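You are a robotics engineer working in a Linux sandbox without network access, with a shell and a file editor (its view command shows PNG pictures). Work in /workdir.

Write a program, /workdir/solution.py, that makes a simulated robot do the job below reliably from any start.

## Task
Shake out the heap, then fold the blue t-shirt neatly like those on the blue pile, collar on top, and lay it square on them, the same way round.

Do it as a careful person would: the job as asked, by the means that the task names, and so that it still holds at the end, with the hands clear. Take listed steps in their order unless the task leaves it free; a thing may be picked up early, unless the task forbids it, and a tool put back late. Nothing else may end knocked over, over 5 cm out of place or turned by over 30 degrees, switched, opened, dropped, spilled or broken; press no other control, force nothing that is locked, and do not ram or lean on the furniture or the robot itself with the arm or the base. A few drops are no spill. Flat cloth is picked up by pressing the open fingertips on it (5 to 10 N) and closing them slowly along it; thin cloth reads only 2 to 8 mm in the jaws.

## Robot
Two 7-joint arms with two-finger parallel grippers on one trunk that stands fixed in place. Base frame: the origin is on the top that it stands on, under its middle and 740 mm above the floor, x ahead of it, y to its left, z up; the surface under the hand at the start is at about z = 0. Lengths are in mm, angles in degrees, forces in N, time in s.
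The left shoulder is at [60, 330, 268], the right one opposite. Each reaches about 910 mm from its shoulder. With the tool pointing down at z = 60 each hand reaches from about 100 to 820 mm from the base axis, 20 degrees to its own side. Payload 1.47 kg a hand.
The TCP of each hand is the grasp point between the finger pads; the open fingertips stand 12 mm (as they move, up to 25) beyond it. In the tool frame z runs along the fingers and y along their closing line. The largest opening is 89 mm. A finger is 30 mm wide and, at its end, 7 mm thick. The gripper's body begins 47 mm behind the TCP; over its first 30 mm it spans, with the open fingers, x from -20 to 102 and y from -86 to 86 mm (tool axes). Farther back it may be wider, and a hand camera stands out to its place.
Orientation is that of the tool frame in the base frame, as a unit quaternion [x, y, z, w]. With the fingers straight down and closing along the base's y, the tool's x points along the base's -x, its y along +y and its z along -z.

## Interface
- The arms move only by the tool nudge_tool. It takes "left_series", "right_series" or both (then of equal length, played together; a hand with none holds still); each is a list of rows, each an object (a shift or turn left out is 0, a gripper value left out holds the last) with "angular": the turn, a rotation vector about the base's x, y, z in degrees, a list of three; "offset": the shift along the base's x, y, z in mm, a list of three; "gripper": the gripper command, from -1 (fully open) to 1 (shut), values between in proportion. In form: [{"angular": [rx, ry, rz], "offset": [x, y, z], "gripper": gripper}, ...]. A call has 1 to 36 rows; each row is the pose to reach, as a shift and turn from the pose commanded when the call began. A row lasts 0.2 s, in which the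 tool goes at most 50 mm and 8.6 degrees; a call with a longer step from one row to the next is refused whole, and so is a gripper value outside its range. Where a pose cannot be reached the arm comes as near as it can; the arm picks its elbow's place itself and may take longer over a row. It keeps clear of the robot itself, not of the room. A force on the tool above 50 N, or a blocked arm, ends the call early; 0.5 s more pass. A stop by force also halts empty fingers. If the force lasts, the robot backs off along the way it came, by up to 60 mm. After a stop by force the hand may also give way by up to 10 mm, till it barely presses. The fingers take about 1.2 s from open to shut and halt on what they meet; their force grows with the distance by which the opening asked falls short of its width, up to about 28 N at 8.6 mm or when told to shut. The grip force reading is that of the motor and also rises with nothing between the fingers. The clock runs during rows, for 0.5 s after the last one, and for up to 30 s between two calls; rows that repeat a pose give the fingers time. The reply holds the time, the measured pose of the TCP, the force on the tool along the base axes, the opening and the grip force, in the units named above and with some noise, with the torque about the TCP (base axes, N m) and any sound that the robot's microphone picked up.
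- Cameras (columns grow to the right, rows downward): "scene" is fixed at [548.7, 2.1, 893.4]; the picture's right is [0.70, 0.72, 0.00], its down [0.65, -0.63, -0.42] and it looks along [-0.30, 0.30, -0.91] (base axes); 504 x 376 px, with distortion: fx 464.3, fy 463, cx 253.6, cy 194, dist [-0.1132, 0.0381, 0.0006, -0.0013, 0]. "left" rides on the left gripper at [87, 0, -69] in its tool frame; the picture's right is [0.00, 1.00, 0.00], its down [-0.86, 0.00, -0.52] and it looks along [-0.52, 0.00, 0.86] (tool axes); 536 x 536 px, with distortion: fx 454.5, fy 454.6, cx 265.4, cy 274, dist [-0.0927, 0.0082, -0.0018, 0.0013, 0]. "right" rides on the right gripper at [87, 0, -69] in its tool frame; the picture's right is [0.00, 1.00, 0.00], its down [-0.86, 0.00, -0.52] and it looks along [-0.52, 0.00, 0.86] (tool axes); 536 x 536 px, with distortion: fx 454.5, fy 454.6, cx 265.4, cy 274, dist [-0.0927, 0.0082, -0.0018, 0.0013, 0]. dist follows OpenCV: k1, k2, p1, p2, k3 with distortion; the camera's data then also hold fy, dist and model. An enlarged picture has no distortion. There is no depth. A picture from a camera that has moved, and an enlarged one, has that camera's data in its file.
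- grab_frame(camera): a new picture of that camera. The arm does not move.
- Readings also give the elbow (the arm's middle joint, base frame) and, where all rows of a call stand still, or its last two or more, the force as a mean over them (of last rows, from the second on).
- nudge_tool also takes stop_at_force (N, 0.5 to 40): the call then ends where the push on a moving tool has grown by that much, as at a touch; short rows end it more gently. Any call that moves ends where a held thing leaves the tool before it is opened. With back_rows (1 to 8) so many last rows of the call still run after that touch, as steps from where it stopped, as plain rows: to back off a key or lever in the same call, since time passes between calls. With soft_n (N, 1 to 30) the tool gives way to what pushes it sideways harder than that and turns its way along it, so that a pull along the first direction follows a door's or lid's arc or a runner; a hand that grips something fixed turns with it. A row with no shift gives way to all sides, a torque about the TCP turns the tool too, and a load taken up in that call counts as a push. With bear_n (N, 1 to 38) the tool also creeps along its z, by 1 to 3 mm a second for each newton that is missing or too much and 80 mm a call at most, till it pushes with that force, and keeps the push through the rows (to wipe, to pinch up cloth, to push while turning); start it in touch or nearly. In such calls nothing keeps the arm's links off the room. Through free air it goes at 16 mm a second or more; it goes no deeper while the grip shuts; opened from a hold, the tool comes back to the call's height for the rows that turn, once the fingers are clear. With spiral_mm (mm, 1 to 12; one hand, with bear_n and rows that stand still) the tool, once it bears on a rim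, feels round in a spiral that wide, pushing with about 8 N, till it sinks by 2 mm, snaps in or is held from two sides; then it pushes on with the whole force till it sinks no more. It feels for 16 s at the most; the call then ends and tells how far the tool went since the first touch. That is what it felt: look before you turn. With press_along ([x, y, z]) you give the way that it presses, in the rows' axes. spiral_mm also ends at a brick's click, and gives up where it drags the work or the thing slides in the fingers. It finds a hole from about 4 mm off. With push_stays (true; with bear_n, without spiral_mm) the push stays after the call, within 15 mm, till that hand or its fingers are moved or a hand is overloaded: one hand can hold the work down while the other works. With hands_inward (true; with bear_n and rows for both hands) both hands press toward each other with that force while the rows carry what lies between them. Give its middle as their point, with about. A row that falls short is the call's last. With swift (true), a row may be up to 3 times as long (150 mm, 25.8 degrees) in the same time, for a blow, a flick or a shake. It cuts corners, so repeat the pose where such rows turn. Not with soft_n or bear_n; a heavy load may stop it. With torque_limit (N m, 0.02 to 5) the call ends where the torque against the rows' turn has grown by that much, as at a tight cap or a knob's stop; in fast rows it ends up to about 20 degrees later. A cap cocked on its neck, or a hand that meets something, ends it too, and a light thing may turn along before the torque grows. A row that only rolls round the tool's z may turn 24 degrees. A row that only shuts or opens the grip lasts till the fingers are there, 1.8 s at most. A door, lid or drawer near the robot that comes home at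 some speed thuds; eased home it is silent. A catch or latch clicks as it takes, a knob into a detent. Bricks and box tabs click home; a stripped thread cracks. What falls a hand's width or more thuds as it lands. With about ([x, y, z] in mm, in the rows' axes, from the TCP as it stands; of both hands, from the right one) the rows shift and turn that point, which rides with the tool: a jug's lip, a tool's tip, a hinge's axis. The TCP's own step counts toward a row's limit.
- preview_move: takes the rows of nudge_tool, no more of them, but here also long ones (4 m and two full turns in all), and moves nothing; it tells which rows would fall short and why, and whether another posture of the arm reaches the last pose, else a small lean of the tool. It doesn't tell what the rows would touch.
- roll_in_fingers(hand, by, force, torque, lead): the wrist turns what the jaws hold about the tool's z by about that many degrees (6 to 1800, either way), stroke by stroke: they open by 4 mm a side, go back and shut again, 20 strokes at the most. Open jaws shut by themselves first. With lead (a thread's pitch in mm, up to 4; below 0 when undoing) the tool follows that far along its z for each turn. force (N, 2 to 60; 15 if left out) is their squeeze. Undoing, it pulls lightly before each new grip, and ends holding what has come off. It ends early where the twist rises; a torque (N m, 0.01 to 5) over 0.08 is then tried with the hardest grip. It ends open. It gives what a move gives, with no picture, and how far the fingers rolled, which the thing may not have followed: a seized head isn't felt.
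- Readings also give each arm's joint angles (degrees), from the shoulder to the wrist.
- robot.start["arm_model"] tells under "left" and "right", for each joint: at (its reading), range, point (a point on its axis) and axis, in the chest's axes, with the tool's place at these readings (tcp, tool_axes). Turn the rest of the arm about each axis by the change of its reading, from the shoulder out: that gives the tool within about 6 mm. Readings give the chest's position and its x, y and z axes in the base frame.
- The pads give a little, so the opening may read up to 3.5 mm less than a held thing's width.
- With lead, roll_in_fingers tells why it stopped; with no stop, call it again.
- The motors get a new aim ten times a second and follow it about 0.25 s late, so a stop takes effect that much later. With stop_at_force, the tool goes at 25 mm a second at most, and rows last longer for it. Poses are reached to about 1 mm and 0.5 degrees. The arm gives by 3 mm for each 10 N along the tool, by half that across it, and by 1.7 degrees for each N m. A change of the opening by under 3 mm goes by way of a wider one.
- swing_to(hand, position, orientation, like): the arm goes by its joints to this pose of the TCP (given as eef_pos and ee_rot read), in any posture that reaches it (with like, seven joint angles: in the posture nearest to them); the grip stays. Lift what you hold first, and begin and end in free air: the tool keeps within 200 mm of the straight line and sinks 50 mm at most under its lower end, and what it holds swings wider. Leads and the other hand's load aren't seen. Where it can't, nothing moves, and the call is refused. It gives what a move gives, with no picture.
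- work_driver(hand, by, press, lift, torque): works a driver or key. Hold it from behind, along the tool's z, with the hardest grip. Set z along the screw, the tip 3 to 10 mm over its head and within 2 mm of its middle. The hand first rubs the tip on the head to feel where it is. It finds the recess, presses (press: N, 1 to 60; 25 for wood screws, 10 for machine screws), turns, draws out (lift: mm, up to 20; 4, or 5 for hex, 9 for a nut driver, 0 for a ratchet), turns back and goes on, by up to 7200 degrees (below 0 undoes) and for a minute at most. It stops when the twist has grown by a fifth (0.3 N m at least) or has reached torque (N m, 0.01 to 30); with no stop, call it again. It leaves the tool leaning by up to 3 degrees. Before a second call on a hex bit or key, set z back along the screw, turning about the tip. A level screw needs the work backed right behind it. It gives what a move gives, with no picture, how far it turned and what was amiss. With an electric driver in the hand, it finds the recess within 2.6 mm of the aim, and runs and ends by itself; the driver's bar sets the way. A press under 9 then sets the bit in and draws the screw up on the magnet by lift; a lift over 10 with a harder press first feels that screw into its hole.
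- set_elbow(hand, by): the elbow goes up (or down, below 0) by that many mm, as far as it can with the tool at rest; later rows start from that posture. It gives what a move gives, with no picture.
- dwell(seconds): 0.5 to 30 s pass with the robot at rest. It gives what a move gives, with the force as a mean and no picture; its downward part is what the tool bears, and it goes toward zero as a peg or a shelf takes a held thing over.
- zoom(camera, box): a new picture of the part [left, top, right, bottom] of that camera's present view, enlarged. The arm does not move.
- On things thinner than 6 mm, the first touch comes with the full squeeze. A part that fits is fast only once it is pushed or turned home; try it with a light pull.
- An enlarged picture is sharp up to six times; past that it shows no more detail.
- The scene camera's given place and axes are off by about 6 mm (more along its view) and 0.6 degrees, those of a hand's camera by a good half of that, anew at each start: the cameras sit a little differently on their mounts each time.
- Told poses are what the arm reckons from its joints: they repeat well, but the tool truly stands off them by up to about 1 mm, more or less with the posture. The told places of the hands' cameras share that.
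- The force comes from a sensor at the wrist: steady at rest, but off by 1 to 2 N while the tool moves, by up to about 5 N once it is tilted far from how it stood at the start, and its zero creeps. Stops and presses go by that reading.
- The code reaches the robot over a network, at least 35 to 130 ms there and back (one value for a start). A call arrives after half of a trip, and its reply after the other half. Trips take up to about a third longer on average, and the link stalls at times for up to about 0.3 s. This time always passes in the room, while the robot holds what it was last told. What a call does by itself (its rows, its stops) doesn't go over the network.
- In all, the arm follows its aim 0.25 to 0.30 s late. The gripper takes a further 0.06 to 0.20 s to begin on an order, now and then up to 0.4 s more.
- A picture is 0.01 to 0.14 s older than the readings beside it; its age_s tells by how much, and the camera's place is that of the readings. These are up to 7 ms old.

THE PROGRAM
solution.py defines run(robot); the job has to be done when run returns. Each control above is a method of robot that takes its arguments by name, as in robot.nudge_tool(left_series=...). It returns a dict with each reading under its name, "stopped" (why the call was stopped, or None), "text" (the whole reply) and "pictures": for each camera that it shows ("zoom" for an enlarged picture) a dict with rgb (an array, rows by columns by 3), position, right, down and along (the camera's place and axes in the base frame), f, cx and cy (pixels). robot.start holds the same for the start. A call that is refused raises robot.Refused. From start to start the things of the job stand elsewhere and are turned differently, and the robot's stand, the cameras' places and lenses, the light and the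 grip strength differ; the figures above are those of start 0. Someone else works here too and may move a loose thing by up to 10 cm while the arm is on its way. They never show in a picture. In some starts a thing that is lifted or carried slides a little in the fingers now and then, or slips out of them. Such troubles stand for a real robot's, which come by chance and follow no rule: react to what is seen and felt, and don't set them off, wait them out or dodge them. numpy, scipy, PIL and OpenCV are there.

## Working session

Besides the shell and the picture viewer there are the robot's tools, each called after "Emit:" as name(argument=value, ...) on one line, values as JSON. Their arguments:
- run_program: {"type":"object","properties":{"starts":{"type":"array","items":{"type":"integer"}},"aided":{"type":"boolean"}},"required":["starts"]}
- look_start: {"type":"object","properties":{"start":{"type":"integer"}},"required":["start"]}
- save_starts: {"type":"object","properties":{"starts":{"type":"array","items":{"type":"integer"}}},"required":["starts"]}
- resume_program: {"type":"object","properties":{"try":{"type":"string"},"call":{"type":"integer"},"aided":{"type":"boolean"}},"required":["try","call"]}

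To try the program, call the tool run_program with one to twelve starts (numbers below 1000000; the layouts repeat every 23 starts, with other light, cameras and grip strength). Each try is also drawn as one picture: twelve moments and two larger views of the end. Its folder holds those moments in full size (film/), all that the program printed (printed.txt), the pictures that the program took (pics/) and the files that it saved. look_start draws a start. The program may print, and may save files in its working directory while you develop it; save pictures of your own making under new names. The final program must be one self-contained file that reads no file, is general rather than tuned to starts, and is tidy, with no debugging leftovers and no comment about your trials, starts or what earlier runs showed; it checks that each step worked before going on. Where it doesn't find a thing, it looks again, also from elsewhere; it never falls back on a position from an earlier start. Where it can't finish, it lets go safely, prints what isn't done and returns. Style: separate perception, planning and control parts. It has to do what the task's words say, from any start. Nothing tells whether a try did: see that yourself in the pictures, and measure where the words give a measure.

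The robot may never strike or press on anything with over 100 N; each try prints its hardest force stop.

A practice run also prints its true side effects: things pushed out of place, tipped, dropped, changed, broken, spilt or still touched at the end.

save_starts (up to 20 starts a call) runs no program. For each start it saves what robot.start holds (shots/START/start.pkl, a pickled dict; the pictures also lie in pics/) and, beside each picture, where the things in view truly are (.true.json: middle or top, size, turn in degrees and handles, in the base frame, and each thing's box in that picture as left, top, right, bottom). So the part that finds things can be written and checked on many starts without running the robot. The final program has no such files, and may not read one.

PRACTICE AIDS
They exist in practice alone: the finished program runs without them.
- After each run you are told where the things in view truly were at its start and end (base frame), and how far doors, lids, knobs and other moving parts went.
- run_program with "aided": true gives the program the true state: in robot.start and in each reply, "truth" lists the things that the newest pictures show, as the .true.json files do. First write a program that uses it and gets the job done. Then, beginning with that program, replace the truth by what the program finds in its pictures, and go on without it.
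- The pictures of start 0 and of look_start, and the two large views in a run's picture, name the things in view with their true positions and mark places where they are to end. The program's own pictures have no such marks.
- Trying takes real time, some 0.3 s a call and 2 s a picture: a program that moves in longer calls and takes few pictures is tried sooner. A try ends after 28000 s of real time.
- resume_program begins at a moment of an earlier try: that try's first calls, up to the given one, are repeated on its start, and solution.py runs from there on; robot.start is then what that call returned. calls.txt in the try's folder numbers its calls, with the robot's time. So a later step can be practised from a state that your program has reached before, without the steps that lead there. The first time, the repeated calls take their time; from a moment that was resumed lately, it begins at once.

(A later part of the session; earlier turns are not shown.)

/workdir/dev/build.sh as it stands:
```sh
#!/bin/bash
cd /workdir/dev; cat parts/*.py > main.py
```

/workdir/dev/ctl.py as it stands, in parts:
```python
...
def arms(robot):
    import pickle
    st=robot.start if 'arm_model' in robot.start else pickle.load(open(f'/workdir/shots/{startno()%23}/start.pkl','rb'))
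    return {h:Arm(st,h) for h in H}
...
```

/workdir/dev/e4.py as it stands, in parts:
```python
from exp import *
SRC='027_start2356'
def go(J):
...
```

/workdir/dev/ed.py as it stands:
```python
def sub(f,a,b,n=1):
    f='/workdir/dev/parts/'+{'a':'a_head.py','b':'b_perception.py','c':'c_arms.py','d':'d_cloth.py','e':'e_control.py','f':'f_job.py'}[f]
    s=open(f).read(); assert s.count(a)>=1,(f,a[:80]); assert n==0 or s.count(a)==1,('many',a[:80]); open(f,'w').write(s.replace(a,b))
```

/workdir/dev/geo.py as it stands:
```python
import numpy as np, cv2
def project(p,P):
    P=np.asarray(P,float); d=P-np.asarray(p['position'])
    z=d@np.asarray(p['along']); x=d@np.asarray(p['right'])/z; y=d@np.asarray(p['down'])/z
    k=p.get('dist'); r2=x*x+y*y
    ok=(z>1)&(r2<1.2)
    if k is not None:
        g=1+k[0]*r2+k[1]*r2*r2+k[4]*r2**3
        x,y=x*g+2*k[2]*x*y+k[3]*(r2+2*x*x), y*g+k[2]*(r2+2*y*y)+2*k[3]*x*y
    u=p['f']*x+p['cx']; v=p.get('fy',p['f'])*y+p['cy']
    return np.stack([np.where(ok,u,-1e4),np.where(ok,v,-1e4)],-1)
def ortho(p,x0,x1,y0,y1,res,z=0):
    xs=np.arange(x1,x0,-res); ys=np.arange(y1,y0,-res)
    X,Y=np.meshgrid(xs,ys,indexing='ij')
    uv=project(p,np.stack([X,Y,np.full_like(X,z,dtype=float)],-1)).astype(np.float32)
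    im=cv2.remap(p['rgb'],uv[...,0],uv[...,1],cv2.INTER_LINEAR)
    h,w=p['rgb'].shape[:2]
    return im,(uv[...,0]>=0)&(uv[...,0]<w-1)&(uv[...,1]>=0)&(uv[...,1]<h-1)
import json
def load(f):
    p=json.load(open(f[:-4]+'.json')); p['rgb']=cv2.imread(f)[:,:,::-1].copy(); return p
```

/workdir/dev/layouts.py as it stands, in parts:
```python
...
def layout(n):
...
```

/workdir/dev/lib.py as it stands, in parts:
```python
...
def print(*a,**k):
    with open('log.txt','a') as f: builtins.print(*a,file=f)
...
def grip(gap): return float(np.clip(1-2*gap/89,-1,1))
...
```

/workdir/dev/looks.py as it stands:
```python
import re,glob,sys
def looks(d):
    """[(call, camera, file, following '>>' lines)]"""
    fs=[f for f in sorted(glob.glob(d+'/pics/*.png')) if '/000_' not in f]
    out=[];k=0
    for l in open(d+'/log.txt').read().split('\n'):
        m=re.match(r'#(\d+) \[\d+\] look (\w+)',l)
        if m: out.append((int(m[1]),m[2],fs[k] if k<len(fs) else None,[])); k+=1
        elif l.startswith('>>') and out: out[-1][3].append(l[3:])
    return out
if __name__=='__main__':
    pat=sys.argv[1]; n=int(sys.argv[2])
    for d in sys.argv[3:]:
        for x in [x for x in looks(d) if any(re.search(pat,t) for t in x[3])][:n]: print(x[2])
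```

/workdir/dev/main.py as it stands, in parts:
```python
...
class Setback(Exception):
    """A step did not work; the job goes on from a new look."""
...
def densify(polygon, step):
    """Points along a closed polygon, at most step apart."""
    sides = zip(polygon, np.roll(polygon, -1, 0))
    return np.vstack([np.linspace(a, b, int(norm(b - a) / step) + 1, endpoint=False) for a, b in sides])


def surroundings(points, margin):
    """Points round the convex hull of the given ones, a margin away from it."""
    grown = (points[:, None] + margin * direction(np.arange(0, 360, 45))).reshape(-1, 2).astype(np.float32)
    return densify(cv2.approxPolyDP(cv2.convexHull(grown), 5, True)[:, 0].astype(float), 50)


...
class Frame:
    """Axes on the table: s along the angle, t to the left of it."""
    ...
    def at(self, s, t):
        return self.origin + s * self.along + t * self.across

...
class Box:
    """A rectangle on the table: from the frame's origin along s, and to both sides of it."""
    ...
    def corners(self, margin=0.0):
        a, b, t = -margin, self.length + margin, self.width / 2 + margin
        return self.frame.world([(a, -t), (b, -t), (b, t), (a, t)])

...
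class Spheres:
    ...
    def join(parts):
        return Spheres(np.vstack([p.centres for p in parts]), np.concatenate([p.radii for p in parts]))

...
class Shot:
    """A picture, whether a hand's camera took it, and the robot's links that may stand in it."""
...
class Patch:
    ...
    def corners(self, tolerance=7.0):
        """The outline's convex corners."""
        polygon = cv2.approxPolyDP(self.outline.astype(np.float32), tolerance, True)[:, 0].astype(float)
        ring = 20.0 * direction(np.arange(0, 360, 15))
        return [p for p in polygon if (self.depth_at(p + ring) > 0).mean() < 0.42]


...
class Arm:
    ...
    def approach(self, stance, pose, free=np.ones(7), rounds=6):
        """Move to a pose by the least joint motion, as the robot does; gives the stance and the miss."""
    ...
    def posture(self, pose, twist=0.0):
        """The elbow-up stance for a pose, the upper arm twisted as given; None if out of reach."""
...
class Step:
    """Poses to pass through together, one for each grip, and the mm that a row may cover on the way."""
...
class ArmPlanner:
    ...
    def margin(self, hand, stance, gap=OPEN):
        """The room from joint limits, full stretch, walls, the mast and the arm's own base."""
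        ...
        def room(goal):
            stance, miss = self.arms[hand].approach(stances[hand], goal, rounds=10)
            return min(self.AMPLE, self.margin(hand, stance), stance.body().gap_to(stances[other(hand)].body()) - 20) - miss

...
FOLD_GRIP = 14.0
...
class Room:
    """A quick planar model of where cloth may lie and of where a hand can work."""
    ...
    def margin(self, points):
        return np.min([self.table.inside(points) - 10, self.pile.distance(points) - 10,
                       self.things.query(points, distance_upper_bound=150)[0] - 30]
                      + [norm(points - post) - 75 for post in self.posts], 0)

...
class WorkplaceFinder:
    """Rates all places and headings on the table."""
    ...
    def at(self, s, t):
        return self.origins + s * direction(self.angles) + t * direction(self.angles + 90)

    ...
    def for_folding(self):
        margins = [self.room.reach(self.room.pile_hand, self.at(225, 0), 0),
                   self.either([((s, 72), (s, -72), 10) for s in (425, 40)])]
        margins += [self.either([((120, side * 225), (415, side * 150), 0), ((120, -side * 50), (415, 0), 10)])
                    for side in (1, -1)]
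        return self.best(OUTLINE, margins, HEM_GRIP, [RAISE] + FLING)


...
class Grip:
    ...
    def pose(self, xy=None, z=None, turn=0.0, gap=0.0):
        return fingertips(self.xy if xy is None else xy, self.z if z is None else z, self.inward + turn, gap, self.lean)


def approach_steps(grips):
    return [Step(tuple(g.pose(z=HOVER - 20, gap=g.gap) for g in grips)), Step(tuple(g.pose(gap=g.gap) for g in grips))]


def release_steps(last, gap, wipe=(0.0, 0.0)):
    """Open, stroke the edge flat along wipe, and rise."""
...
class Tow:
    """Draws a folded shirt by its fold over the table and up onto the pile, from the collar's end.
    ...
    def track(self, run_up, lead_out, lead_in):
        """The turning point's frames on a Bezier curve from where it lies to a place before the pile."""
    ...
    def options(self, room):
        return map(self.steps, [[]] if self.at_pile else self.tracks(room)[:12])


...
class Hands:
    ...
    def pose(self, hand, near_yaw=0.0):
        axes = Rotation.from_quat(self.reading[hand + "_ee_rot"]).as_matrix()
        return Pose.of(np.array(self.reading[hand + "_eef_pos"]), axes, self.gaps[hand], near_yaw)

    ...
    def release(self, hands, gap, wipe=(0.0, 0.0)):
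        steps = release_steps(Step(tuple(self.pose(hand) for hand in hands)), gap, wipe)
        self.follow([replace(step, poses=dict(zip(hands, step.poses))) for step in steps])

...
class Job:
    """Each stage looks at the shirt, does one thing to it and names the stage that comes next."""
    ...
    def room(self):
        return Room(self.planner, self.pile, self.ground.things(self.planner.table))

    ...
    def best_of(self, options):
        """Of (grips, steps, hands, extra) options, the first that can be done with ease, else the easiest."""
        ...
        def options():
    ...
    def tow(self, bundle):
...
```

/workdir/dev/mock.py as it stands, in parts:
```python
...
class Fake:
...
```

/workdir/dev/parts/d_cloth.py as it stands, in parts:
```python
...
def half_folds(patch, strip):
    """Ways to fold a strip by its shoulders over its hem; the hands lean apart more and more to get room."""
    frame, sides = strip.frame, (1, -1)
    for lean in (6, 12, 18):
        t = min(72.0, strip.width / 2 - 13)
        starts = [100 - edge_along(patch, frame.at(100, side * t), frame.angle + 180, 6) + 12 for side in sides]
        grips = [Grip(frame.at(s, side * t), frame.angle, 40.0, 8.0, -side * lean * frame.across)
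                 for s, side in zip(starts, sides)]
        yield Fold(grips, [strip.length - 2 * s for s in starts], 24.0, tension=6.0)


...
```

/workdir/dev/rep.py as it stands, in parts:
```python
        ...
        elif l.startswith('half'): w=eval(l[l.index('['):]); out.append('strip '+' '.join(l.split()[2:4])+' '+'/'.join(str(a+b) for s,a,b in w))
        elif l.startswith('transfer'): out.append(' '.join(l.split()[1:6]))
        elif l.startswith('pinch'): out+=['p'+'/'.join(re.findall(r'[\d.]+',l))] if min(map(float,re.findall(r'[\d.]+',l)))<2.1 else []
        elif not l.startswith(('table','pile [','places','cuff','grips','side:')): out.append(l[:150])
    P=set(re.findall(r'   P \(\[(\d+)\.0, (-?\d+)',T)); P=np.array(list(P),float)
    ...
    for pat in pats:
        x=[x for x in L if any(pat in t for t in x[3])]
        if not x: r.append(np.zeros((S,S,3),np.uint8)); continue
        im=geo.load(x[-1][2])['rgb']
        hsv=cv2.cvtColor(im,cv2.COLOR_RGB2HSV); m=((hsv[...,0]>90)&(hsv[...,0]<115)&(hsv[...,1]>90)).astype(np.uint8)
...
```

View /workdir/view/a.png

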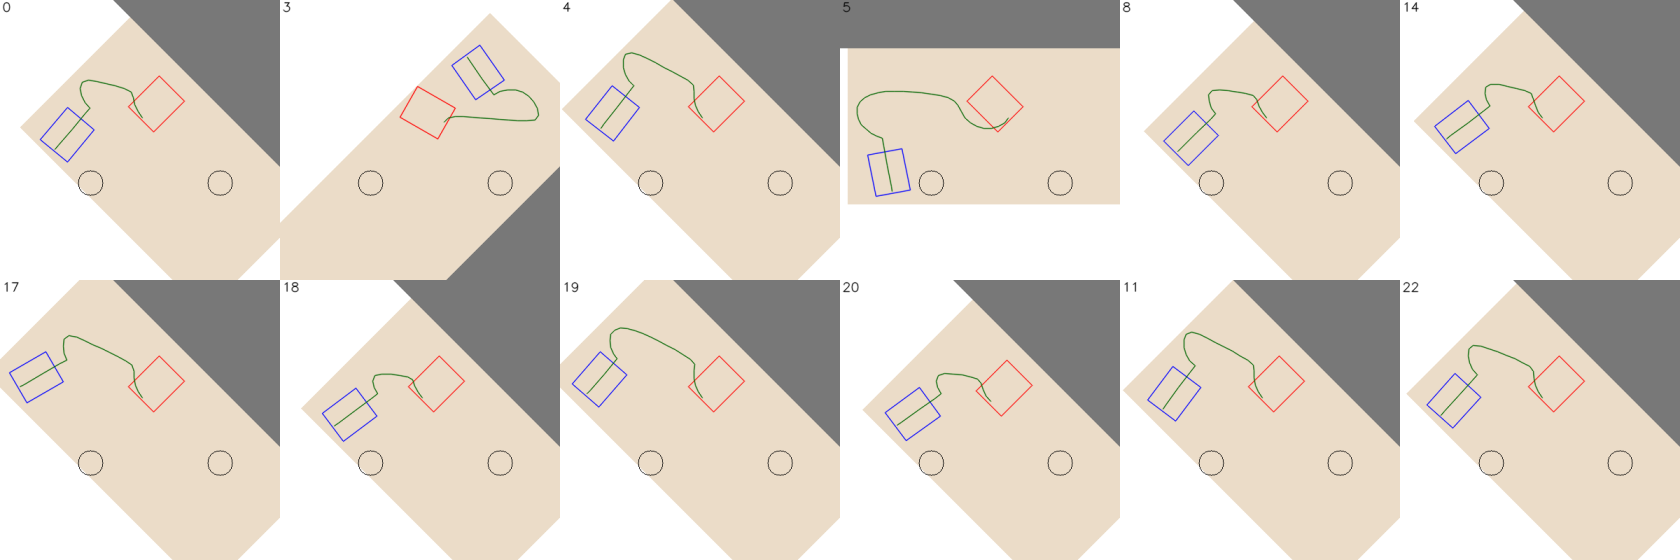

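```bash
cd /workdir/dev; python3 - <<'E'
from layouts import *
st,pl,pile,heap=layout(5); room=Room(pl,pile,np.zeros((0,2))); b=WorkplaceFinder(room).for_folding()[0]
bundle=Box(Frame(b.frame.at(450,0),b.frame.angle+180),222,182); tow=Tow(bundle,pile); steps=approach_steps([tow.grip])+next(tow.options(room))
for turn in(0,180):
  poses=[replace(s.poses[0],yaw=s.poses[0].yaw+turn) for s in steps]; arm=pl.arms['left']; s=arm.posture(poses[0])
  for i,p in enumerate(poses):
    s,miss=arm.approach(s,p,rounds=15)
    if i%5==0 or i>len(poses)-4: print(turn,p.position.round(),round(p.yaw),round(miss),round(pl.margin('left',s,0)),s.joints.round())
print(arm.limits)
E
grep -h ">> plan\|>>   plan\|>> pile\|>> places\|>> transfer" /workdir/runs/02[3-4]_start2328/log.txt /workdir/runs/02[3-4]_start2305/log.txt 2>/dev/null | tail -12 | cut -c1-220; ls /workdir/runs | grep "^02[34]"
```

```text
0 [394. -66. 168.] 315 0 -17 [  50.   13.    0.  112.    0.   56. -175.]
0 [350.  36.  79.] 272 0 -207 [  41.    4.    4.  140.   -0.   36. -223.]
0 [449. 182.  79.] 199 0 -599 [  29.    4.   -8.  139.    1.   36. -321.]
0 [485. 373.  79.] 182 0 -781 [  12.    6.  -18.  137.    3.   37. -366.]
0 [463. 604.  79.] 185 0 -906 [  -8.   18.  -27.  124.   12.   41. -397.]
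0 [366. 725.  79.] 213 0 -883 [ -18.   22.  -36.  120.   18.   43. -392.]
0 [289. 579. 107.] 281 0 -486 [  -6.  -18.  -43.  153.  -18.   42. -293.]
0 [151. 552. 146.] 281 0 -508 [ -29.  -54.  -40.  165.  -34.   66. -298.]
0 [ 43. 531. 111.] 281 0 -579 [ -51.  -71.  -50.  173.  -49.   75. -316.]
0 [ 19. 526.  86.] 281 0 -599 [ -57.  -70.  -58.  175.  -57.   73. -321.]
180 [394. -66. 168.] 495 0 165 [ 50.  12.   0. 112.   0.  56.   5.]
180 [350.  36.  79.] 452 0 148 [ 41.   4.   4. 140.  -0.  36. -43.]
180 [449. 182.  79.] 379 0 121 [  29.    5.   -8.  139.    1.   36. -141.]
180 [485. 373.  79.] 362 0 -61 [  12.    6.  -18.  137.    3.   37. -186.]
180 [463. 604.  79.] 365 0 -186 [  -8.   18.  -27.  123.   12.   41. -218.]
180 [366. 725.  79.] 393 0 -163 [ -18.   22.  -36.  120.   18.   43. -212.]
180 [289. 579. 107.] 461 0 97 [  -6.  -18.  -43.  153.  -18.   42. -113.]
180 [151. 552. 146.] 461 0 48 [ -29.  -54.  -40.  165.  -34.   66. -118.]
180 [ 43. 531. 111.] 461 0 4 [ -51.  -71.  -50.  173.  -49.   75. -136.]
180 [ 19. 526.  86.] 461 0 3 [ -57.  -70.  -58.  175.  -57.   73. -141.]
[[-175.  175.]
 [-116.  118.]
 [-175.  175.]
 [  -3.  181.]
 [-175.  175.]
 [ -95.  178.]
 [-175.  175.]]
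>>   plan ('left', 'right') (180, 180) 18
>>   plan ('left', 'right') (0, 0) 19
>>   plan ('left', 'right') (0, 180) 19
>>   plan ('left', 'right') (0, 0) 19
>>   plan ('left', 'right') (0, 180) 19
>>   plan ('left', 'right') (0, 180) 19
>>   plan ('left', 'right') (0, 180) 18
>>   plan ('right', 'left') (0, 180) 58
>>   plan ('right', 'left') (180, 0) 20
>>   plan ('left', 'right') (0, 0) -26
>>   plan ('left', 'right') (0, 0) 2
>>   plan ('left', 'right') (0, 0) 24
023_start2300
023_start2301
023_start2302
023_start2304
023_start2305
023_start2306
023_start2307
023_start2308
024_start2323
024_start2324
024_start2325
024_start2327
024_start2328
024_start2329
024_start2330
024_start2331
024_start2332
024_start2334
024_start2340
024_start2342
```

```bash
cd /workdir/dev; python3 - <<'E'
from ed import sub
sub('d','''    def options(self, room):
        return map(self.steps, [[]] if self.at_pile else self.tracks(room)[:12])
''','''    def steps_along(self, track):
        """The steps along a track that ends on the table."""
        start, last = self.bundle.frame.angle, track[-1]
        return [Step((self.grip.pose(frame.at(self.TRAIL + ahead, 0), z, frame.angle - start),), 28.0)
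                for frame, ahead, z in [(frame, 0, self.HEIGHT) for frame in track] + [(last, 15, 14.0)]]
''')
sub('d','def steps(self, track):\n        """The steps along a track and over','def steps_onto_pile(self, track):\n        """The steps along a track and over')
sub('d','''        return [frames for _, frames in sorted(rated, key=lambda option: option[0])]''','''        return [frames for _, frames in sorted(rated, key=lambda option: option[0])[:8]]''')
sub('d','''        body = Box(Frame(np.array([self.TRAIL''','''        if self.at_pile:
            return [[]]
        body = Box(Frame(np.array([self.TRAIL''')
sub('f','''        self.tow(bundle)
''','''        if not self.tow(bundle):
            return self.transfer
''')
sub('f','''        tow = Tow(bundle, self.pile)
        found = self.best_of(([tow.grip], steps + release_steps(steps[-1], 35.0), None, steps) for steps in tow.options(self.room()))
        if found is None:
            raise Setback("the pile is out of reach")
        grips, plan, steps = found
''','''        """Draw the folded shirt onto the pile (True), or half the way if that takes more than one grip."""
        tow = Tow(bundle, self.pile)
        tracks = tow.tracks(self.room())

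        def best(ways):
            return self.best_of(([tow.grip], steps + release_steps(steps[-1], 35.0), None, steps) for steps in ways)

        whole = best(map(tow.steps_onto_pile, tracks))
        found = whole or best(tow.steps_along(track[:len(track) // 2]) for track in tracks if len(track) > 8)
        if found is None:
            raise Setback("the pile is out of reach")
        grips, plan, steps = found
''')
sub('f','''        self.hands.release(plan.hands, 35.0)
''','''        self.hands.release(plan.hands, 35.0)
        end = steps[-1].poses[0]
        self.frame = Frame(Frame(end.position[:2], end.yaw - 90).at(FOLD_GRIP - bundle.length, 0), end.yaw - 90)
        self.region = densify(replace(bundle, frame=self.frame).corners(50), 50)
        return whole is not None
''')
E
./build.sh; cat > variant.py <<'E'
import numpy as np
class Stop(BaseException): pass
def apply(m,run,start,log):
    m.Job.ROUNDS=12
E
cat > mock2.py <<'E'
from mock import *
n=int(sys.argv[1])
st,pl,pile,heap=layout(n); R=Fake(st,pl); R.log=False; J=Job(R); J.planner.table=pl.table; J.pile=replace(pile,height=34); J.shakes=1; J.ground.things=lambda t:np.zeros((0,2)); J.ground.share_unseen=lambda p:0
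main.differs=lambda *a:False; J.measure_pile=lambda:None
J.hands.shot=lambda c:Shot(R.pic,False)
J.region=surroundings(np.array([[400.,100]]),250)
from looks import looks
def pic(d,pat): return load([x for x in looks('/workdir/runs/'+d) if any(pat in t for t in x[3])][-1][2])
def do(stage,p):
    R.pic=p; J.patch=None; t=time.time(); n=stage(); print('==',n and n.__name__,round(time.time()-t,1),'t',round(R.t),R.minm)
do(J.spread,pic('027_start2356','flat')); do(J.fold_side,pic('027_start2356','flat')); do(J.fold_half,pic('027_start2356','half:'))
J.inspect=lambda:None
do(J.transfer,load('/workdir/runs/028_start2356/pics/119_right.png')); print(J.frame,J.pile.frame)
E
python3 mock2.py 10 2>&1 | cut -c1-200
```

```text
places 0 [([243.0, 275.0], np.float64(322.5), 23), ([566.0, -25.0], np.float64(157.5), 1), ([223.0, 237.0], np.float64(315.0), 8)] [0, 0]
spread: area 141 hem 314 print False
  flat? length 439 misfit 3.2 sleeves [0.2  0.94] Frame(origin=array([239.16131677, 241.19951396]), angle=np.float64(-50.61925919050532))
== fold_side 2.6 t 6 999
side: misfit 3.1 Frame(origin=array([237.77538979, 239.17524871]), angle=np.float64(-50.1174750436478))
  plan ('left', 'right') (0, 180) 30
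pinch {'left': 4, 'right': 4}
== fold_side 0.6 t 21 12.41199182998588
half: strip 444 179 out 4 [(60, 89, 91), (130, 90, 89), (200, 89, 88), (300, 88, 89), (400, 86, 89)]
  plan ('left', 'right') (0, 0) -2
  plan ('left', 'right') (0, 0) 21
pinch {'left': 4, 'right': 4}
folded: Box(frame=Frame(origin=array([ 524.80881412, -104.60553612]), angle=np.float64(129.8825249563522)), length=np.float64(439.1632568026767), width=np.float64(179.05996213901238), height=0.0)
  contact 0
== transfer 1.6 t 60 12.41199182998588
transfer: bundle 221 188 out 4 emblem [124.  -5.] 6316
  plan ('left',) (0,) 62
pinch {'left': 4}
  contact 0
== <lambda> 0.5 t 90 12.41199182998588
Frame(origin=array([435.53127446, 384.19754101]), angle=np.float64(136.0)) Frame(origin=array([433.68869844, 385.97689599]), angle=-224.0)
```

```bash
cd /workdir/dev; sed -i 's/for lean in (6, 12, 18):/for lean in (11, 17):/' parts/d_cloth.py; ./build.sh; python3 - <<'E'
s=open('rep.py').read()
s=s.replace("""        x=[x for x in L if any(pat in t for t in x[3])]
""","""        k=-2 if pat.endswith('2') else -1; pat=pat.rstrip('2')
        x=[x for x in L if any(pat in t for t in x[3])]
        if len(x)<-k: x=[]
""").replace("geo.load(x[-1][2])","geo.load(x[k][2])").replace("' '.join(l.split()[1:6])","re.sub(r'\\s+',' ',l[10:])").replace("'grips','side:'","'grips','side:','folded','contact'")
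open('rep.py','w').write(s)
E
```

```text
(no output)
```

Emit:
run_program(starts=[2369,2370,2371,2372,2373,2374,2375,2376,2377,2380,2386,2388], aided=true)

```text
start 2369: the program ran to its end; ended at 221 s after 120 calls; force stops 0; side effects: none; picture: runs/034_start2369/film.png
truly, at the start (base frame, mm): blue t-shirt middle [545.0, 201.0, 36.0], its own corners (two of the hem, then the upper outer ends) [[483.0, 250.0, 2.0], [547.0, 214.0, 2.0], [526.0, 99.0, 1.0], [553.0, 300.0, 1.0]], the middle of its top edge [603.0, 140.0, 5.0], 19% lying open; folded blue t-shirt middle [307.0, 450.0, 31.0], turned -130.0 degrees; folded blue t-shirt middle [320.0, 446.0, 10.0], turned -133.0 degrees
truly, at the end (base frame, mm): blue t-shirt middle [290.0, 453.0, 54.0], its own corners (two of the hem, then the upper outer ends) [[364.0, 413.0, 48.0], [341.0, 380.0, 54.0], [242.0, 417.0, 53.0], [319.0, 420.0, 53.0]], the middle of its top edge [342.0, 355.0, 45.0], 27% lying open; folded blue t-shirt middle [304.0, 452.0, 31.0], turned -130.0 degrees; folded blue t-shirt middle [320.0, 446.0, 10.0], turned -133.0 degrees

start 2370: the program ran to its end; ended at 231 s after 120 calls; force stops 0; side effects: none; picture: runs/034_start2370/film.png
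truly, at the start (base frame, mm): blue t-shirt middle [487.0, 148.0, 36.0], its own corners (two of the hem, then the upper outer ends) [[426.0, 199.0, 2.0], [489.0, 161.0, 2.0], [464.0, 47.0, 1.0], [498.0, 247.0, 1.0]], the middle of its top edge [542.0, 86.0, 5.0], 19% lying open; folded blue t-shirt middle [359.0, 472.0, 31.0], turned -127.0 degrees; folded blue t-shirt middle [374.0, 471.0, 10.0], turned -130.0 degrees
truly, at the end (base frame, mm): blue t-shirt middle [350.0, 492.0, 56.0], its own corners (two of the hem, then the upper outer ends) [[422.0, 452.0, 48.0], [409.0, 420.0, 57.0], [279.0, 463.0, 50.0], [391.0, 530.0, 55.0]], the middle of its top edge [434.0, 416.0, 48.0], 27% lying open; folded blue t-shirt middle [359.0, 472.0, 31.0], turned -127.0 degrees; folded blue t-shirt middle [374.0, 471.0, 10.0], turned -130.0 degrees

start 2371: the program ran to its end; ended at 228 s after 119 calls; force stops 0; side effects: none; picture: runs/034_start2371/film.png
truly, at the start (base frame, mm): blue t-shirt middle [531.0, 228.0, 36.0], its own corners (two of the hem, then the upper outer ends) [[475.0, 283.0, 2.0], [534.0, 240.0, 2.0], [501.0, 129.0, 1.0], [550.0, 325.0, 1.0]], the middle of its top edge [582.0, 161.0, 5.0], 19% lying open; folded blue t-shirt middle [404.0, 491.0, 31.0], turned -135.0 degrees; folded blue t-shirt middle [413.0, 486.0, 10.0], turned -137.0 degrees
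truly, at the end (base frame, mm): blue t-shirt middle [395.0, 498.0, 54.0], its own corners (two of the hem, then the upper outer ends) [[456.0, 456.0, 50.0], [442.0, 434.0, 50.0], [446.0, 482.0, 51.0], [397.0, 437.0, 54.0]], the middle of its top edge [473.0, 415.0, 43.0], 26% lying open; folded blue t-shirt middle [403.0, 492.0, 31.0], turned -135.0 degrees; folded blue t-shirt middle [413.0, 486.0, 10.0], turned -137.0 degrees

start 2372: the program ran to its end; ended at 22 s after 16 calls; force stops 0; side effects: none; picture: runs/034_start2372/film.png
truly, at the start (base frame, mm): blue t-shirt middle [366.0, -375.0, 36.0], its own corners (two of the hem, then the upper outer ends) [[415.0, -313.0, 2.0], [379.0, -377.0, 2.0], [264.0, -357.0, 1.0], [466.0, -382.0, 1.0]], the middle of its top edge [306.0, -433.0, 5.0], 20% lying open; light switch rocker middle [257.0, -733.0, 453.0], turned to 7.0 degrees (shut -7.0, open 7.0); folded blue t-shirt middle [623.0, -217.0, 31.0], turned 125.0 degrees; folded blue t-shirt middle [614.0, -222.0, 10.0], turned 122.0 degrees
truly, at the end (base frame, mm): blue t-shirt middle [366.0, -375.0, 36.0], its own corners (two of the hem, then the upper outer ends) [[415.0, -313.0, 2.0], [379.0, -377.0, 2.0], [264.0, -357.0, 1.0], [466.0, -382.0, 1.0]], the middle of its top edge [306.0, -433.0, 5.0], 20% lying open; folded blue t-shirt middle [623.0, -217.0, 31.0], turned 125.0 degrees; folded blue t-shirt middle [614.0, -222.0, 10.0], turned 122.0 degrees
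truly, parts that move: light switch rocker turns from -7 (shut) to 7 (open) degrees: 7 at the start, 7 to 7 on the way, 7 at the end

start 2373: the program ran to its end; ended at 252 s after 131 calls; force stops 0; side effects: none; picture: runs/034_start2373/film.png
truly, at the start (base frame, mm): blue t-shirt middle [592.0, 284.0, 36.0], its own corners (two of the hem, then the upper outer ends) [[526.0, 328.0, 2.0], [592.0, 297.0, 2.0], [580.0, 181.0, 1.0], [592.0, 384.0, 1.0]], the middle of its top edge [654.0, 229.0, 5.0], 20% lying open; folded blue t-shirt middle [416.0, 526.0, 31.0], turned -128.0 degrees; folded blue t-shirt middle [431.0, 524.0, 10.0], turned -131.0 degrees
truly, at the end (base frame, mm): blue t-shirt middle [401.0, 526.0, 54.0], its own corners (two of the hem, then the upper outer ends) [[465.0, 497.0, 51.0], [447.0, 475.0, 49.0], [459.0, 510.0, 56.0], [394.0, 464.0, 54.0]], the middle of its top edge [477.0, 440.0, 43.0], 27% lying open; folded blue t-shirt middle [411.0, 530.0, 31.0], turned -128.0 degrees; folded blue t-shirt middle [430.0, 525.0, 10.0], turned -131.0 degrees

start 2374: the program ran to its end; ended at 297 s after 152 calls; force stops 0; side effects: none; picture: runs/034_start2374/film.png
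truly, at the start (base frame, mm): blue t-shirt middle [413.0, 454.0, 36.0], its own corners (two of the hem, then the upper outer ends) [[335.0, 468.0, 2.0], [408.0, 466.0, 2.0], [444.0, 355.0, 1.0], [373.0, 545.0, 1.0]], the middle of its top edge [492.0, 427.0, 5.0], 20% lying open; folded blue t-shirt middle [114.0, 545.0, 31.0], turned -79.0 degrees
truly, at the end (base frame, mm): blue t-shirt middle [102.0, 540.0, 55.0], its own corners (two of the hem, then the upper outer ends) [[168.0, 574.0, 50.0], [183.0, 541.0, 57.0], [132.0, 538.0, 48.0], [156.0, 509.0, 63.0]], the middle of its top edge [211.0, 559.0, 43.0], 27% lying open; folded blue t-shirt middle [114.0, 545.0, 31.0], turned -79.0 degrees; folded blue t-shirt middle [125.0, 557.0, 10.0], turned -82.0 degrees

start 2375: the program ran to its end; ended at 236 s after 124 calls; force stops 0; side effects: none; picture: runs/034_start2375/film.png
truly, at the start (base frame, mm): blue t-shirt middle [457.0, 148.0, 36.0], its own corners (two of the hem, then the upper outer ends) [[404.0, 207.0, 2.0], [461.0, 160.0, 2.0], [421.0, 50.0, 1.0], [482.0, 244.0, 1.0]], the middle of its top edge [503.0, 78.0, 5.0], 19% lying open; folded blue t-shirt middle [359.0, 484.0, 31.0], turned -138.0 degrees; folded blue t-shirt middle [367.0, 478.0, 10.0], turned -140.0 degrees
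truly, at the end (base frame, mm): blue t-shirt middle [339.0, 485.0, 55.0], its own corners (two of the hem, then the upper outer ends) [[404.0, 433.0, 48.0], [345.0, 423.0, 46.0], [365.0, 436.0, 48.0], [321.0, 422.0, 59.0]], the middle of its top edge [404.0, 399.0, 43.0], 26% lying open; folded blue t-shirt middle [355.0, 489.0, 31.0], turned -138.0 degrees; folded blue t-shirt middle [366.0, 478.0, 10.0], turned -140.0 degrees

start 2376: the program ran to its end; ended at 230 s after 122 calls; force stops 0; side effects: none; picture: runs/034_start2376/film.png
truly, at the start (base frame, mm): blue t-shirt middle [483.0, 157.0, 36.0], its own corners (two of the hem, then the upper outer ends) [[411.0, 189.0, 2.0], [481.0, 170.0, 2.0], [489.0, 53.0, 1.0], [466.0, 255.0, 1.0]], the middle of its top edge [553.0, 112.0, 5.0], 19% lying open; folded blue t-shirt middle [325.0, 446.0, 31.0], turned -137.0 degrees; folded blue t-shirt middle [332.0, 440.0, 10.0], turned -139.0 degrees
truly, at the end (base frame, mm): blue t-shirt middle [319.0, 450.0, 55.0], its own corners (two of the hem, then the upper outer ends) [[376.0, 395.0, 53.0], [372.0, 381.0, 57.0], [277.0, 368.0, 54.0], [395.0, 473.0, 49.0]], the middle of its top edge [388.0, 368.0, 44.0], 25% lying open; folded blue t-shirt middle [320.0, 451.0, 31.0], turned -137.0 degrees; folded blue t-shirt middle [332.0, 440.0, 10.0], turned -140.0 degrees

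start 2377: the program ran to its end; ended at 236 s after 118 calls; force stops 0; side effects: none; picture: runs/034_start2377/film.png
truly, at the start (base frame, mm): blue t-shirt middle [472.0, 147.0, 36.0], its own corners (two of the hem, then the upper outer ends) [[415.0, 202.0, 2.0], [475.0, 160.0, 2.0], [444.0, 47.0, 1.0], [489.0, 245.0, 1.0]], the middle of its top edge [524.0, 82.0, 5.0], 20% lying open; folded blue t-shirt middle [289.0, 431.0, 31.0], turned -135.0 degrees; folded blue t-shirt middle [298.0, 426.0, 10.0], turned -137.0 degrees
truly, at the end (base frame, mm): blue t-shirt middle [281.0, 438.0, 55.0], its own corners (two of the hem, then the upper outer ends) [[330.0, 379.0, 55.0], [290.0, 353.0, 53.0], [211.0, 361.0, 41.0], [308.0, 377.0, 45.0]], the middle of its top edge [376.0, 377.0, 43.0], 28% lying open; folded blue t-shirt middle [289.0, 431.0, 31.0], turned -135.0 degrees; folded blue t-shirt middle [298.0, 426.0, 10.0], turned -137.0 degrees

start 2380: the program ran to its end; ended at 171 s after 94 calls; force stops 0; side effects: none; picture: runs/034_start2380/film.png
truly, at the start (base frame, mm): blue t-shirt middle [589.0, 242.0, 36.0], its own corners (two of the hem, then the upper outer ends) [[522.0, 285.0, 2.0], [589.0, 255.0, 2.0], [580.0, 139.0, 1.0], [587.0, 342.0, 1.0]], the middle of its top edge [652.0, 187.0, 5.0], 19% lying open; folded blue t-shirt middle [414.0, 518.0, 31.0], turned -127.0 degrees; folded blue t-shirt middle [430.0, 518.0, 10.0], turned -129.0 degrees
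truly, at the end (base frame, mm): blue t-shirt middle [396.0, 56.0, 8.0], its own corners (two of the hem, then the upper outer ends) [[544.0, -100.0, 15.0], [542.0, -102.0, 29.0], [337.0, 157.0, 23.0], [315.0, 108.0, 20.0]], the middle of its top edge [251.0, 197.0, 2.0], 48% lying open

start 2386: the program ran to its end; ended at 259 s after 135 calls; force stops 0; side effects: none; picture: runs/034_start2386/film.png
truly, at the start (base frame, mm): blue t-shirt middle [652.0, 343.0, 36.0], its own corners (two of the hem, then the upper outer ends) [[621.0, 416.0, 2.0], [659.0, 354.0, 2.0], [586.0, 263.0, 1.0], [707.0, 427.0, 1.0]], the middle of its top edge [673.0, 263.0, 5.0], 20% lying open; folded blue t-shirt middle [497.0, 608.0, 31.0], turned -150.0 degrees; folded blue t-shirt middle [504.0, 601.0, 10.0], turned -152.0 degrees
truly, at the end (base frame, mm): blue t-shirt middle [479.0, 622.0, 54.0], its own corners (two of the hem, then the upper outer ends) [[543.0, 569.0, 48.0], [491.0, 535.0, 50.0], [424.0, 581.0, 57.0], [559.0, 609.0, 51.0]], the middle of its top edge [528.0, 515.0, 43.0], 29% lying open; folded blue t-shirt middle [497.0, 608.0, 31.0], turned -150.0 degrees; folded blue t-shirt middle [504.0, 601.0, 10.0], turned -152.0 degrees

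start 2388: the program ran to its end; ended at 255 s after 133 calls; force stops 0; side effects: none; picture: runs/034_start2388/film.png
truly, at the start (base frame, mm): blue t-shirt middle [615.0, 284.0, 36.0], its own corners (two of the hem, then the upper outer ends) [[577.0, 353.0, 2.0], [621.0, 295.0, 2.0], [557.0, 198.0, 1.0], [661.0, 372.0, 1.0]], the middle of its top edge [644.0, 205.0, 5.0], 20% lying open; folded blue t-shirt middle [487.0, 592.0, 31.0], turned -131.0 degrees; folded blue t-shirt middle [500.0, 588.0, 10.0], turned -134.0 degrees
truly, at the end (base frame, mm): blue t-shirt middle [481.0, 595.0, 55.0], its own corners (two of the hem, then the upper outer ends) [[543.0, 554.0, 51.0], [526.0, 517.0, 55.0], [425.0, 509.0, 45.0], [576.0, 612.0, 55.0]], the middle of its top edge [549.0, 509.0, 44.0], 27% lying open; folded blue t-shirt middle [486.0, 593.0, 31.0], turned -131.0 degrees; folded blue t-shirt middle [500.0, 588.0, 10.0], turned -134.0 degrees; yellow towel middle [76.0, -515.0, 26.0], its own corners [[74.0, -531.0, 3.0], [6.0, -603.0, 28.0], [15.0, -573.0, 52.0], [200.0, -479.0, 10.0]], 21% lying open
```

```bash
cd /workdir; python3 dev/rep.py 034 215 folded:,transfer:,inspect2,inspect | cut -c1-700
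```

```text
2369 L0 S28 | S97 | S140 | flat 432 2.5 [0.25 0.98] | strip 435 174 180/176/174/170/165 | bundle 229 182 out 2 emblem [121. 7.] 6972 | inspect: box 222 186 -6.0 s -0.0 15.0 t 1.0 24.0 emblem [132.  20.] 6284 | inspect: box 221 189 -7.0 s 2.0 15.0 t 1.0 27.0 emblem [128.  21.] 6842 | top ['77.0'] t ['220.9'] 
2370 L1 S28 | S98 | S144 | flat 438 1.9 [0.37 1.12] | strip 440 183 185/181/182/182/182 | bundle 224 200 out 2 emblem [130. -1.] 6652 | inspect: box 220 182 -1.5 s 2.0 9.0 t -6.0 1.0 emblem [142.  -1.] 5182 | inspect: box 220 196 -0.5 s 2.0 9.0 t -20.0 3.0 emblem [137. -10.] 5699 | top ['83.0'] t ['230.9'] 
2371 L2 S28 | S100 | S151 | flat 438 2.2 [1.08 1.16] | strip 441 164 164/163/161/163/160 | [-8] | [-1] | bundle 232 172 out 3 emblem [122. -5.] 6888 | inspect: box 229 172 1.0 s -7.0 9.0 t 4.0 -1.0 emblem [120.   3.] 6890 | inspect: box 228 172 1.0 s -8.0 9.0 t 3.0 -1.0 emblem [119.  -0.] 6916 | top ['74.0'] t ['228.4'] 
2372 L3 Setback: the arms have no free way to the next step | Setback: the arms have no free way to the next step | Setback: the arms have no free way to the next step | Setback: the arms have no free way to the next step | Setback: the arms have no free way to the next step | Setback: the arms have no free way to the next step | Setback: the arms have no free way to the next step | Setback: the arms have no free way to the next step | Setback: the arms have no free way to the next step | Setback: the arms have no free way to the next step | Setback: the arms have no free way to the next step | Not done: the shirt does not lie neatly folded on the pile. | top ['125.0'] t ['21.9'] 
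2373 L4 S28 | S47 | S98 | S146 | flat 433 1.7 [0.99 0.96] | strip 435 166 164/164/163/164/162 | bundle 233 178 out 3 emblem [118. -0.] 6484 | inspect: box 225 177 -3.5 s -5.0 10.0 t -1.0 15.0 emblem [124.   6.] 6700 | inspect: box 224 183 -4.0 s -2.0 11.0 t -0.0 24.0 emblem [122.  18.] 6446 | top ['78.0'] t ['252.0'] 
2374 L5 Setback: the pile is not in sight | S28 | S51 | S104 | S147 | flat 431 2.1 [1.01 1.04] | strip 438 172 170/169/170/172/168 | bundle 241 184 out 7 emblem [132. -6.] 6864 | [2] | [2] | [2] | [2] | [2] | [2] | [2] | [2] | inspect: box 223 183 -0.5 s -1.0 8.0 t -6.0 4.0 emblem [128.  -4.] 6183 | inspect: box 222 187 -1.5 s -0.0 8.0 t -6.0 14.0 emblem [124.   0.] 6613 | top ['84.0'] t ['296.6'] 
2375 L6 S28 | p1.6/3.7 | S93 | S145 | flat 422 1.8 [1.21 0.48] | strip 438 170 180/173/169/168/164 | [-6] | [-4] | bundle 230 178 out 3 emblem [121. -4.] 7132 | inspect: box 224 173 1.0 s 3.0 10.0 t -1.0 3.0 emblem [131.  -3.] 6748 | inspect: box 221 190 -3.0 s -1.0 9.0 t 3.0 33.0 emblem [127.  18.] 6754 | top ['79.0'] t ['235.8'] 
2376 L7 S28 | p1.5/3.2 | S93 | S137 | flat 434 2.9 [0.3 0.44] | strip 440 174 180/177/173/168/163 | bundle 220 176 out 5 emblem [121. -1.] 6584 | inspect: box 215 172 0.5 s 2.0 2.0 t 1.0 5.0 emblem [128.   7.] 5132 | inspect: box 216 176 1.5 s 2.0 2.0 t -2.0 8.0 emblem [126.   3.] 6039 | top ['82.0'] t ['230.2'] 
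2377 L8 S28 | S96 | S146 | flat 431 2.4 [1.17 0.51] | strip 439 177 170/177/175/174/171 | [-4] | [-1] | bundle 217 196 out 13 emblem [111. -9.] 4612 | inspect: box 222 187 -7.0 s -6.0 8.0 t -12.0 22.0 emblem [116.  -3.] 5726 | inspect: box 223 190 -6.0 s -6.0 9.0 t -15.0 22.0 emblem [114. -19.] 5830 | top ['100.0'] t ['235.5'] 
2380 L11 S28 | S46 | S97 | S140 | flat 432 3.0 [0.52 0.94] | [2] | [-2] | p3.8/0.0 | strip 438 166 173/166/165/159/147 | [-21] | [-13] | Setback: the edge to be folded is out of reach | strip 439 166 173/167/165/162/147 | [-19] | [-11] | Setback: the edge to be folded is out of reach | strip 439 166 173/169/165/162/149 | [-20] | [-11] | Setback: the edge to be folded is out of reach | strip 438 165 174/168/166/160/147 | [-19] | [-11] | Setback: the edge to be folded is out of reach | strip 439 166 173/169/165/162/149 | [-20] | [-11] | Setback: the edge to be folded is out of reach | Not done: the shirt does not lie neatly folded on the pile. | top ['31.0'] t ['166.9'] 
2386 L17 S28 | S53 | S102 | S144 | flat 429 2.1 [1.03 0.7 ] | strip 439 188 188/185/185/186/184 | [-3] | [4] | bundle 232 197 out 3 emblem [128. -4.] 5604 | inspect: box 226 197 -5.0 s 3.0 18.0 t -0.0 29.0 emblem [136.  13.] 5375 | inspect: box 226 201 -4.5 s 2.0 19.0 t -2.0 29.0 emblem [132.   6.] 6318 | top ['76.0'] t ['259.3'] 
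2388 L19 S29 | S51 | S101 | S144 | flat 439 2.5 [0.22 1.16] | strip 441 177 183/176/174/175/173 | p0.0/4.5 | bundle 225 187 out 14 emblem [123. -0.] 5888 | [-1] | [1] | [-9] | [4] | [-4] | inspect: box 219 181 0.0 s -2.0 2.0 t -5.0 16.0 emblem [127.   5.] 5447 | inspect: box 216 190 0.5 s -1.0 1.0 t -8.0 19.0 emblem [123.   3.] 6167 | top ['83.0'] t ['255.1'] 
```

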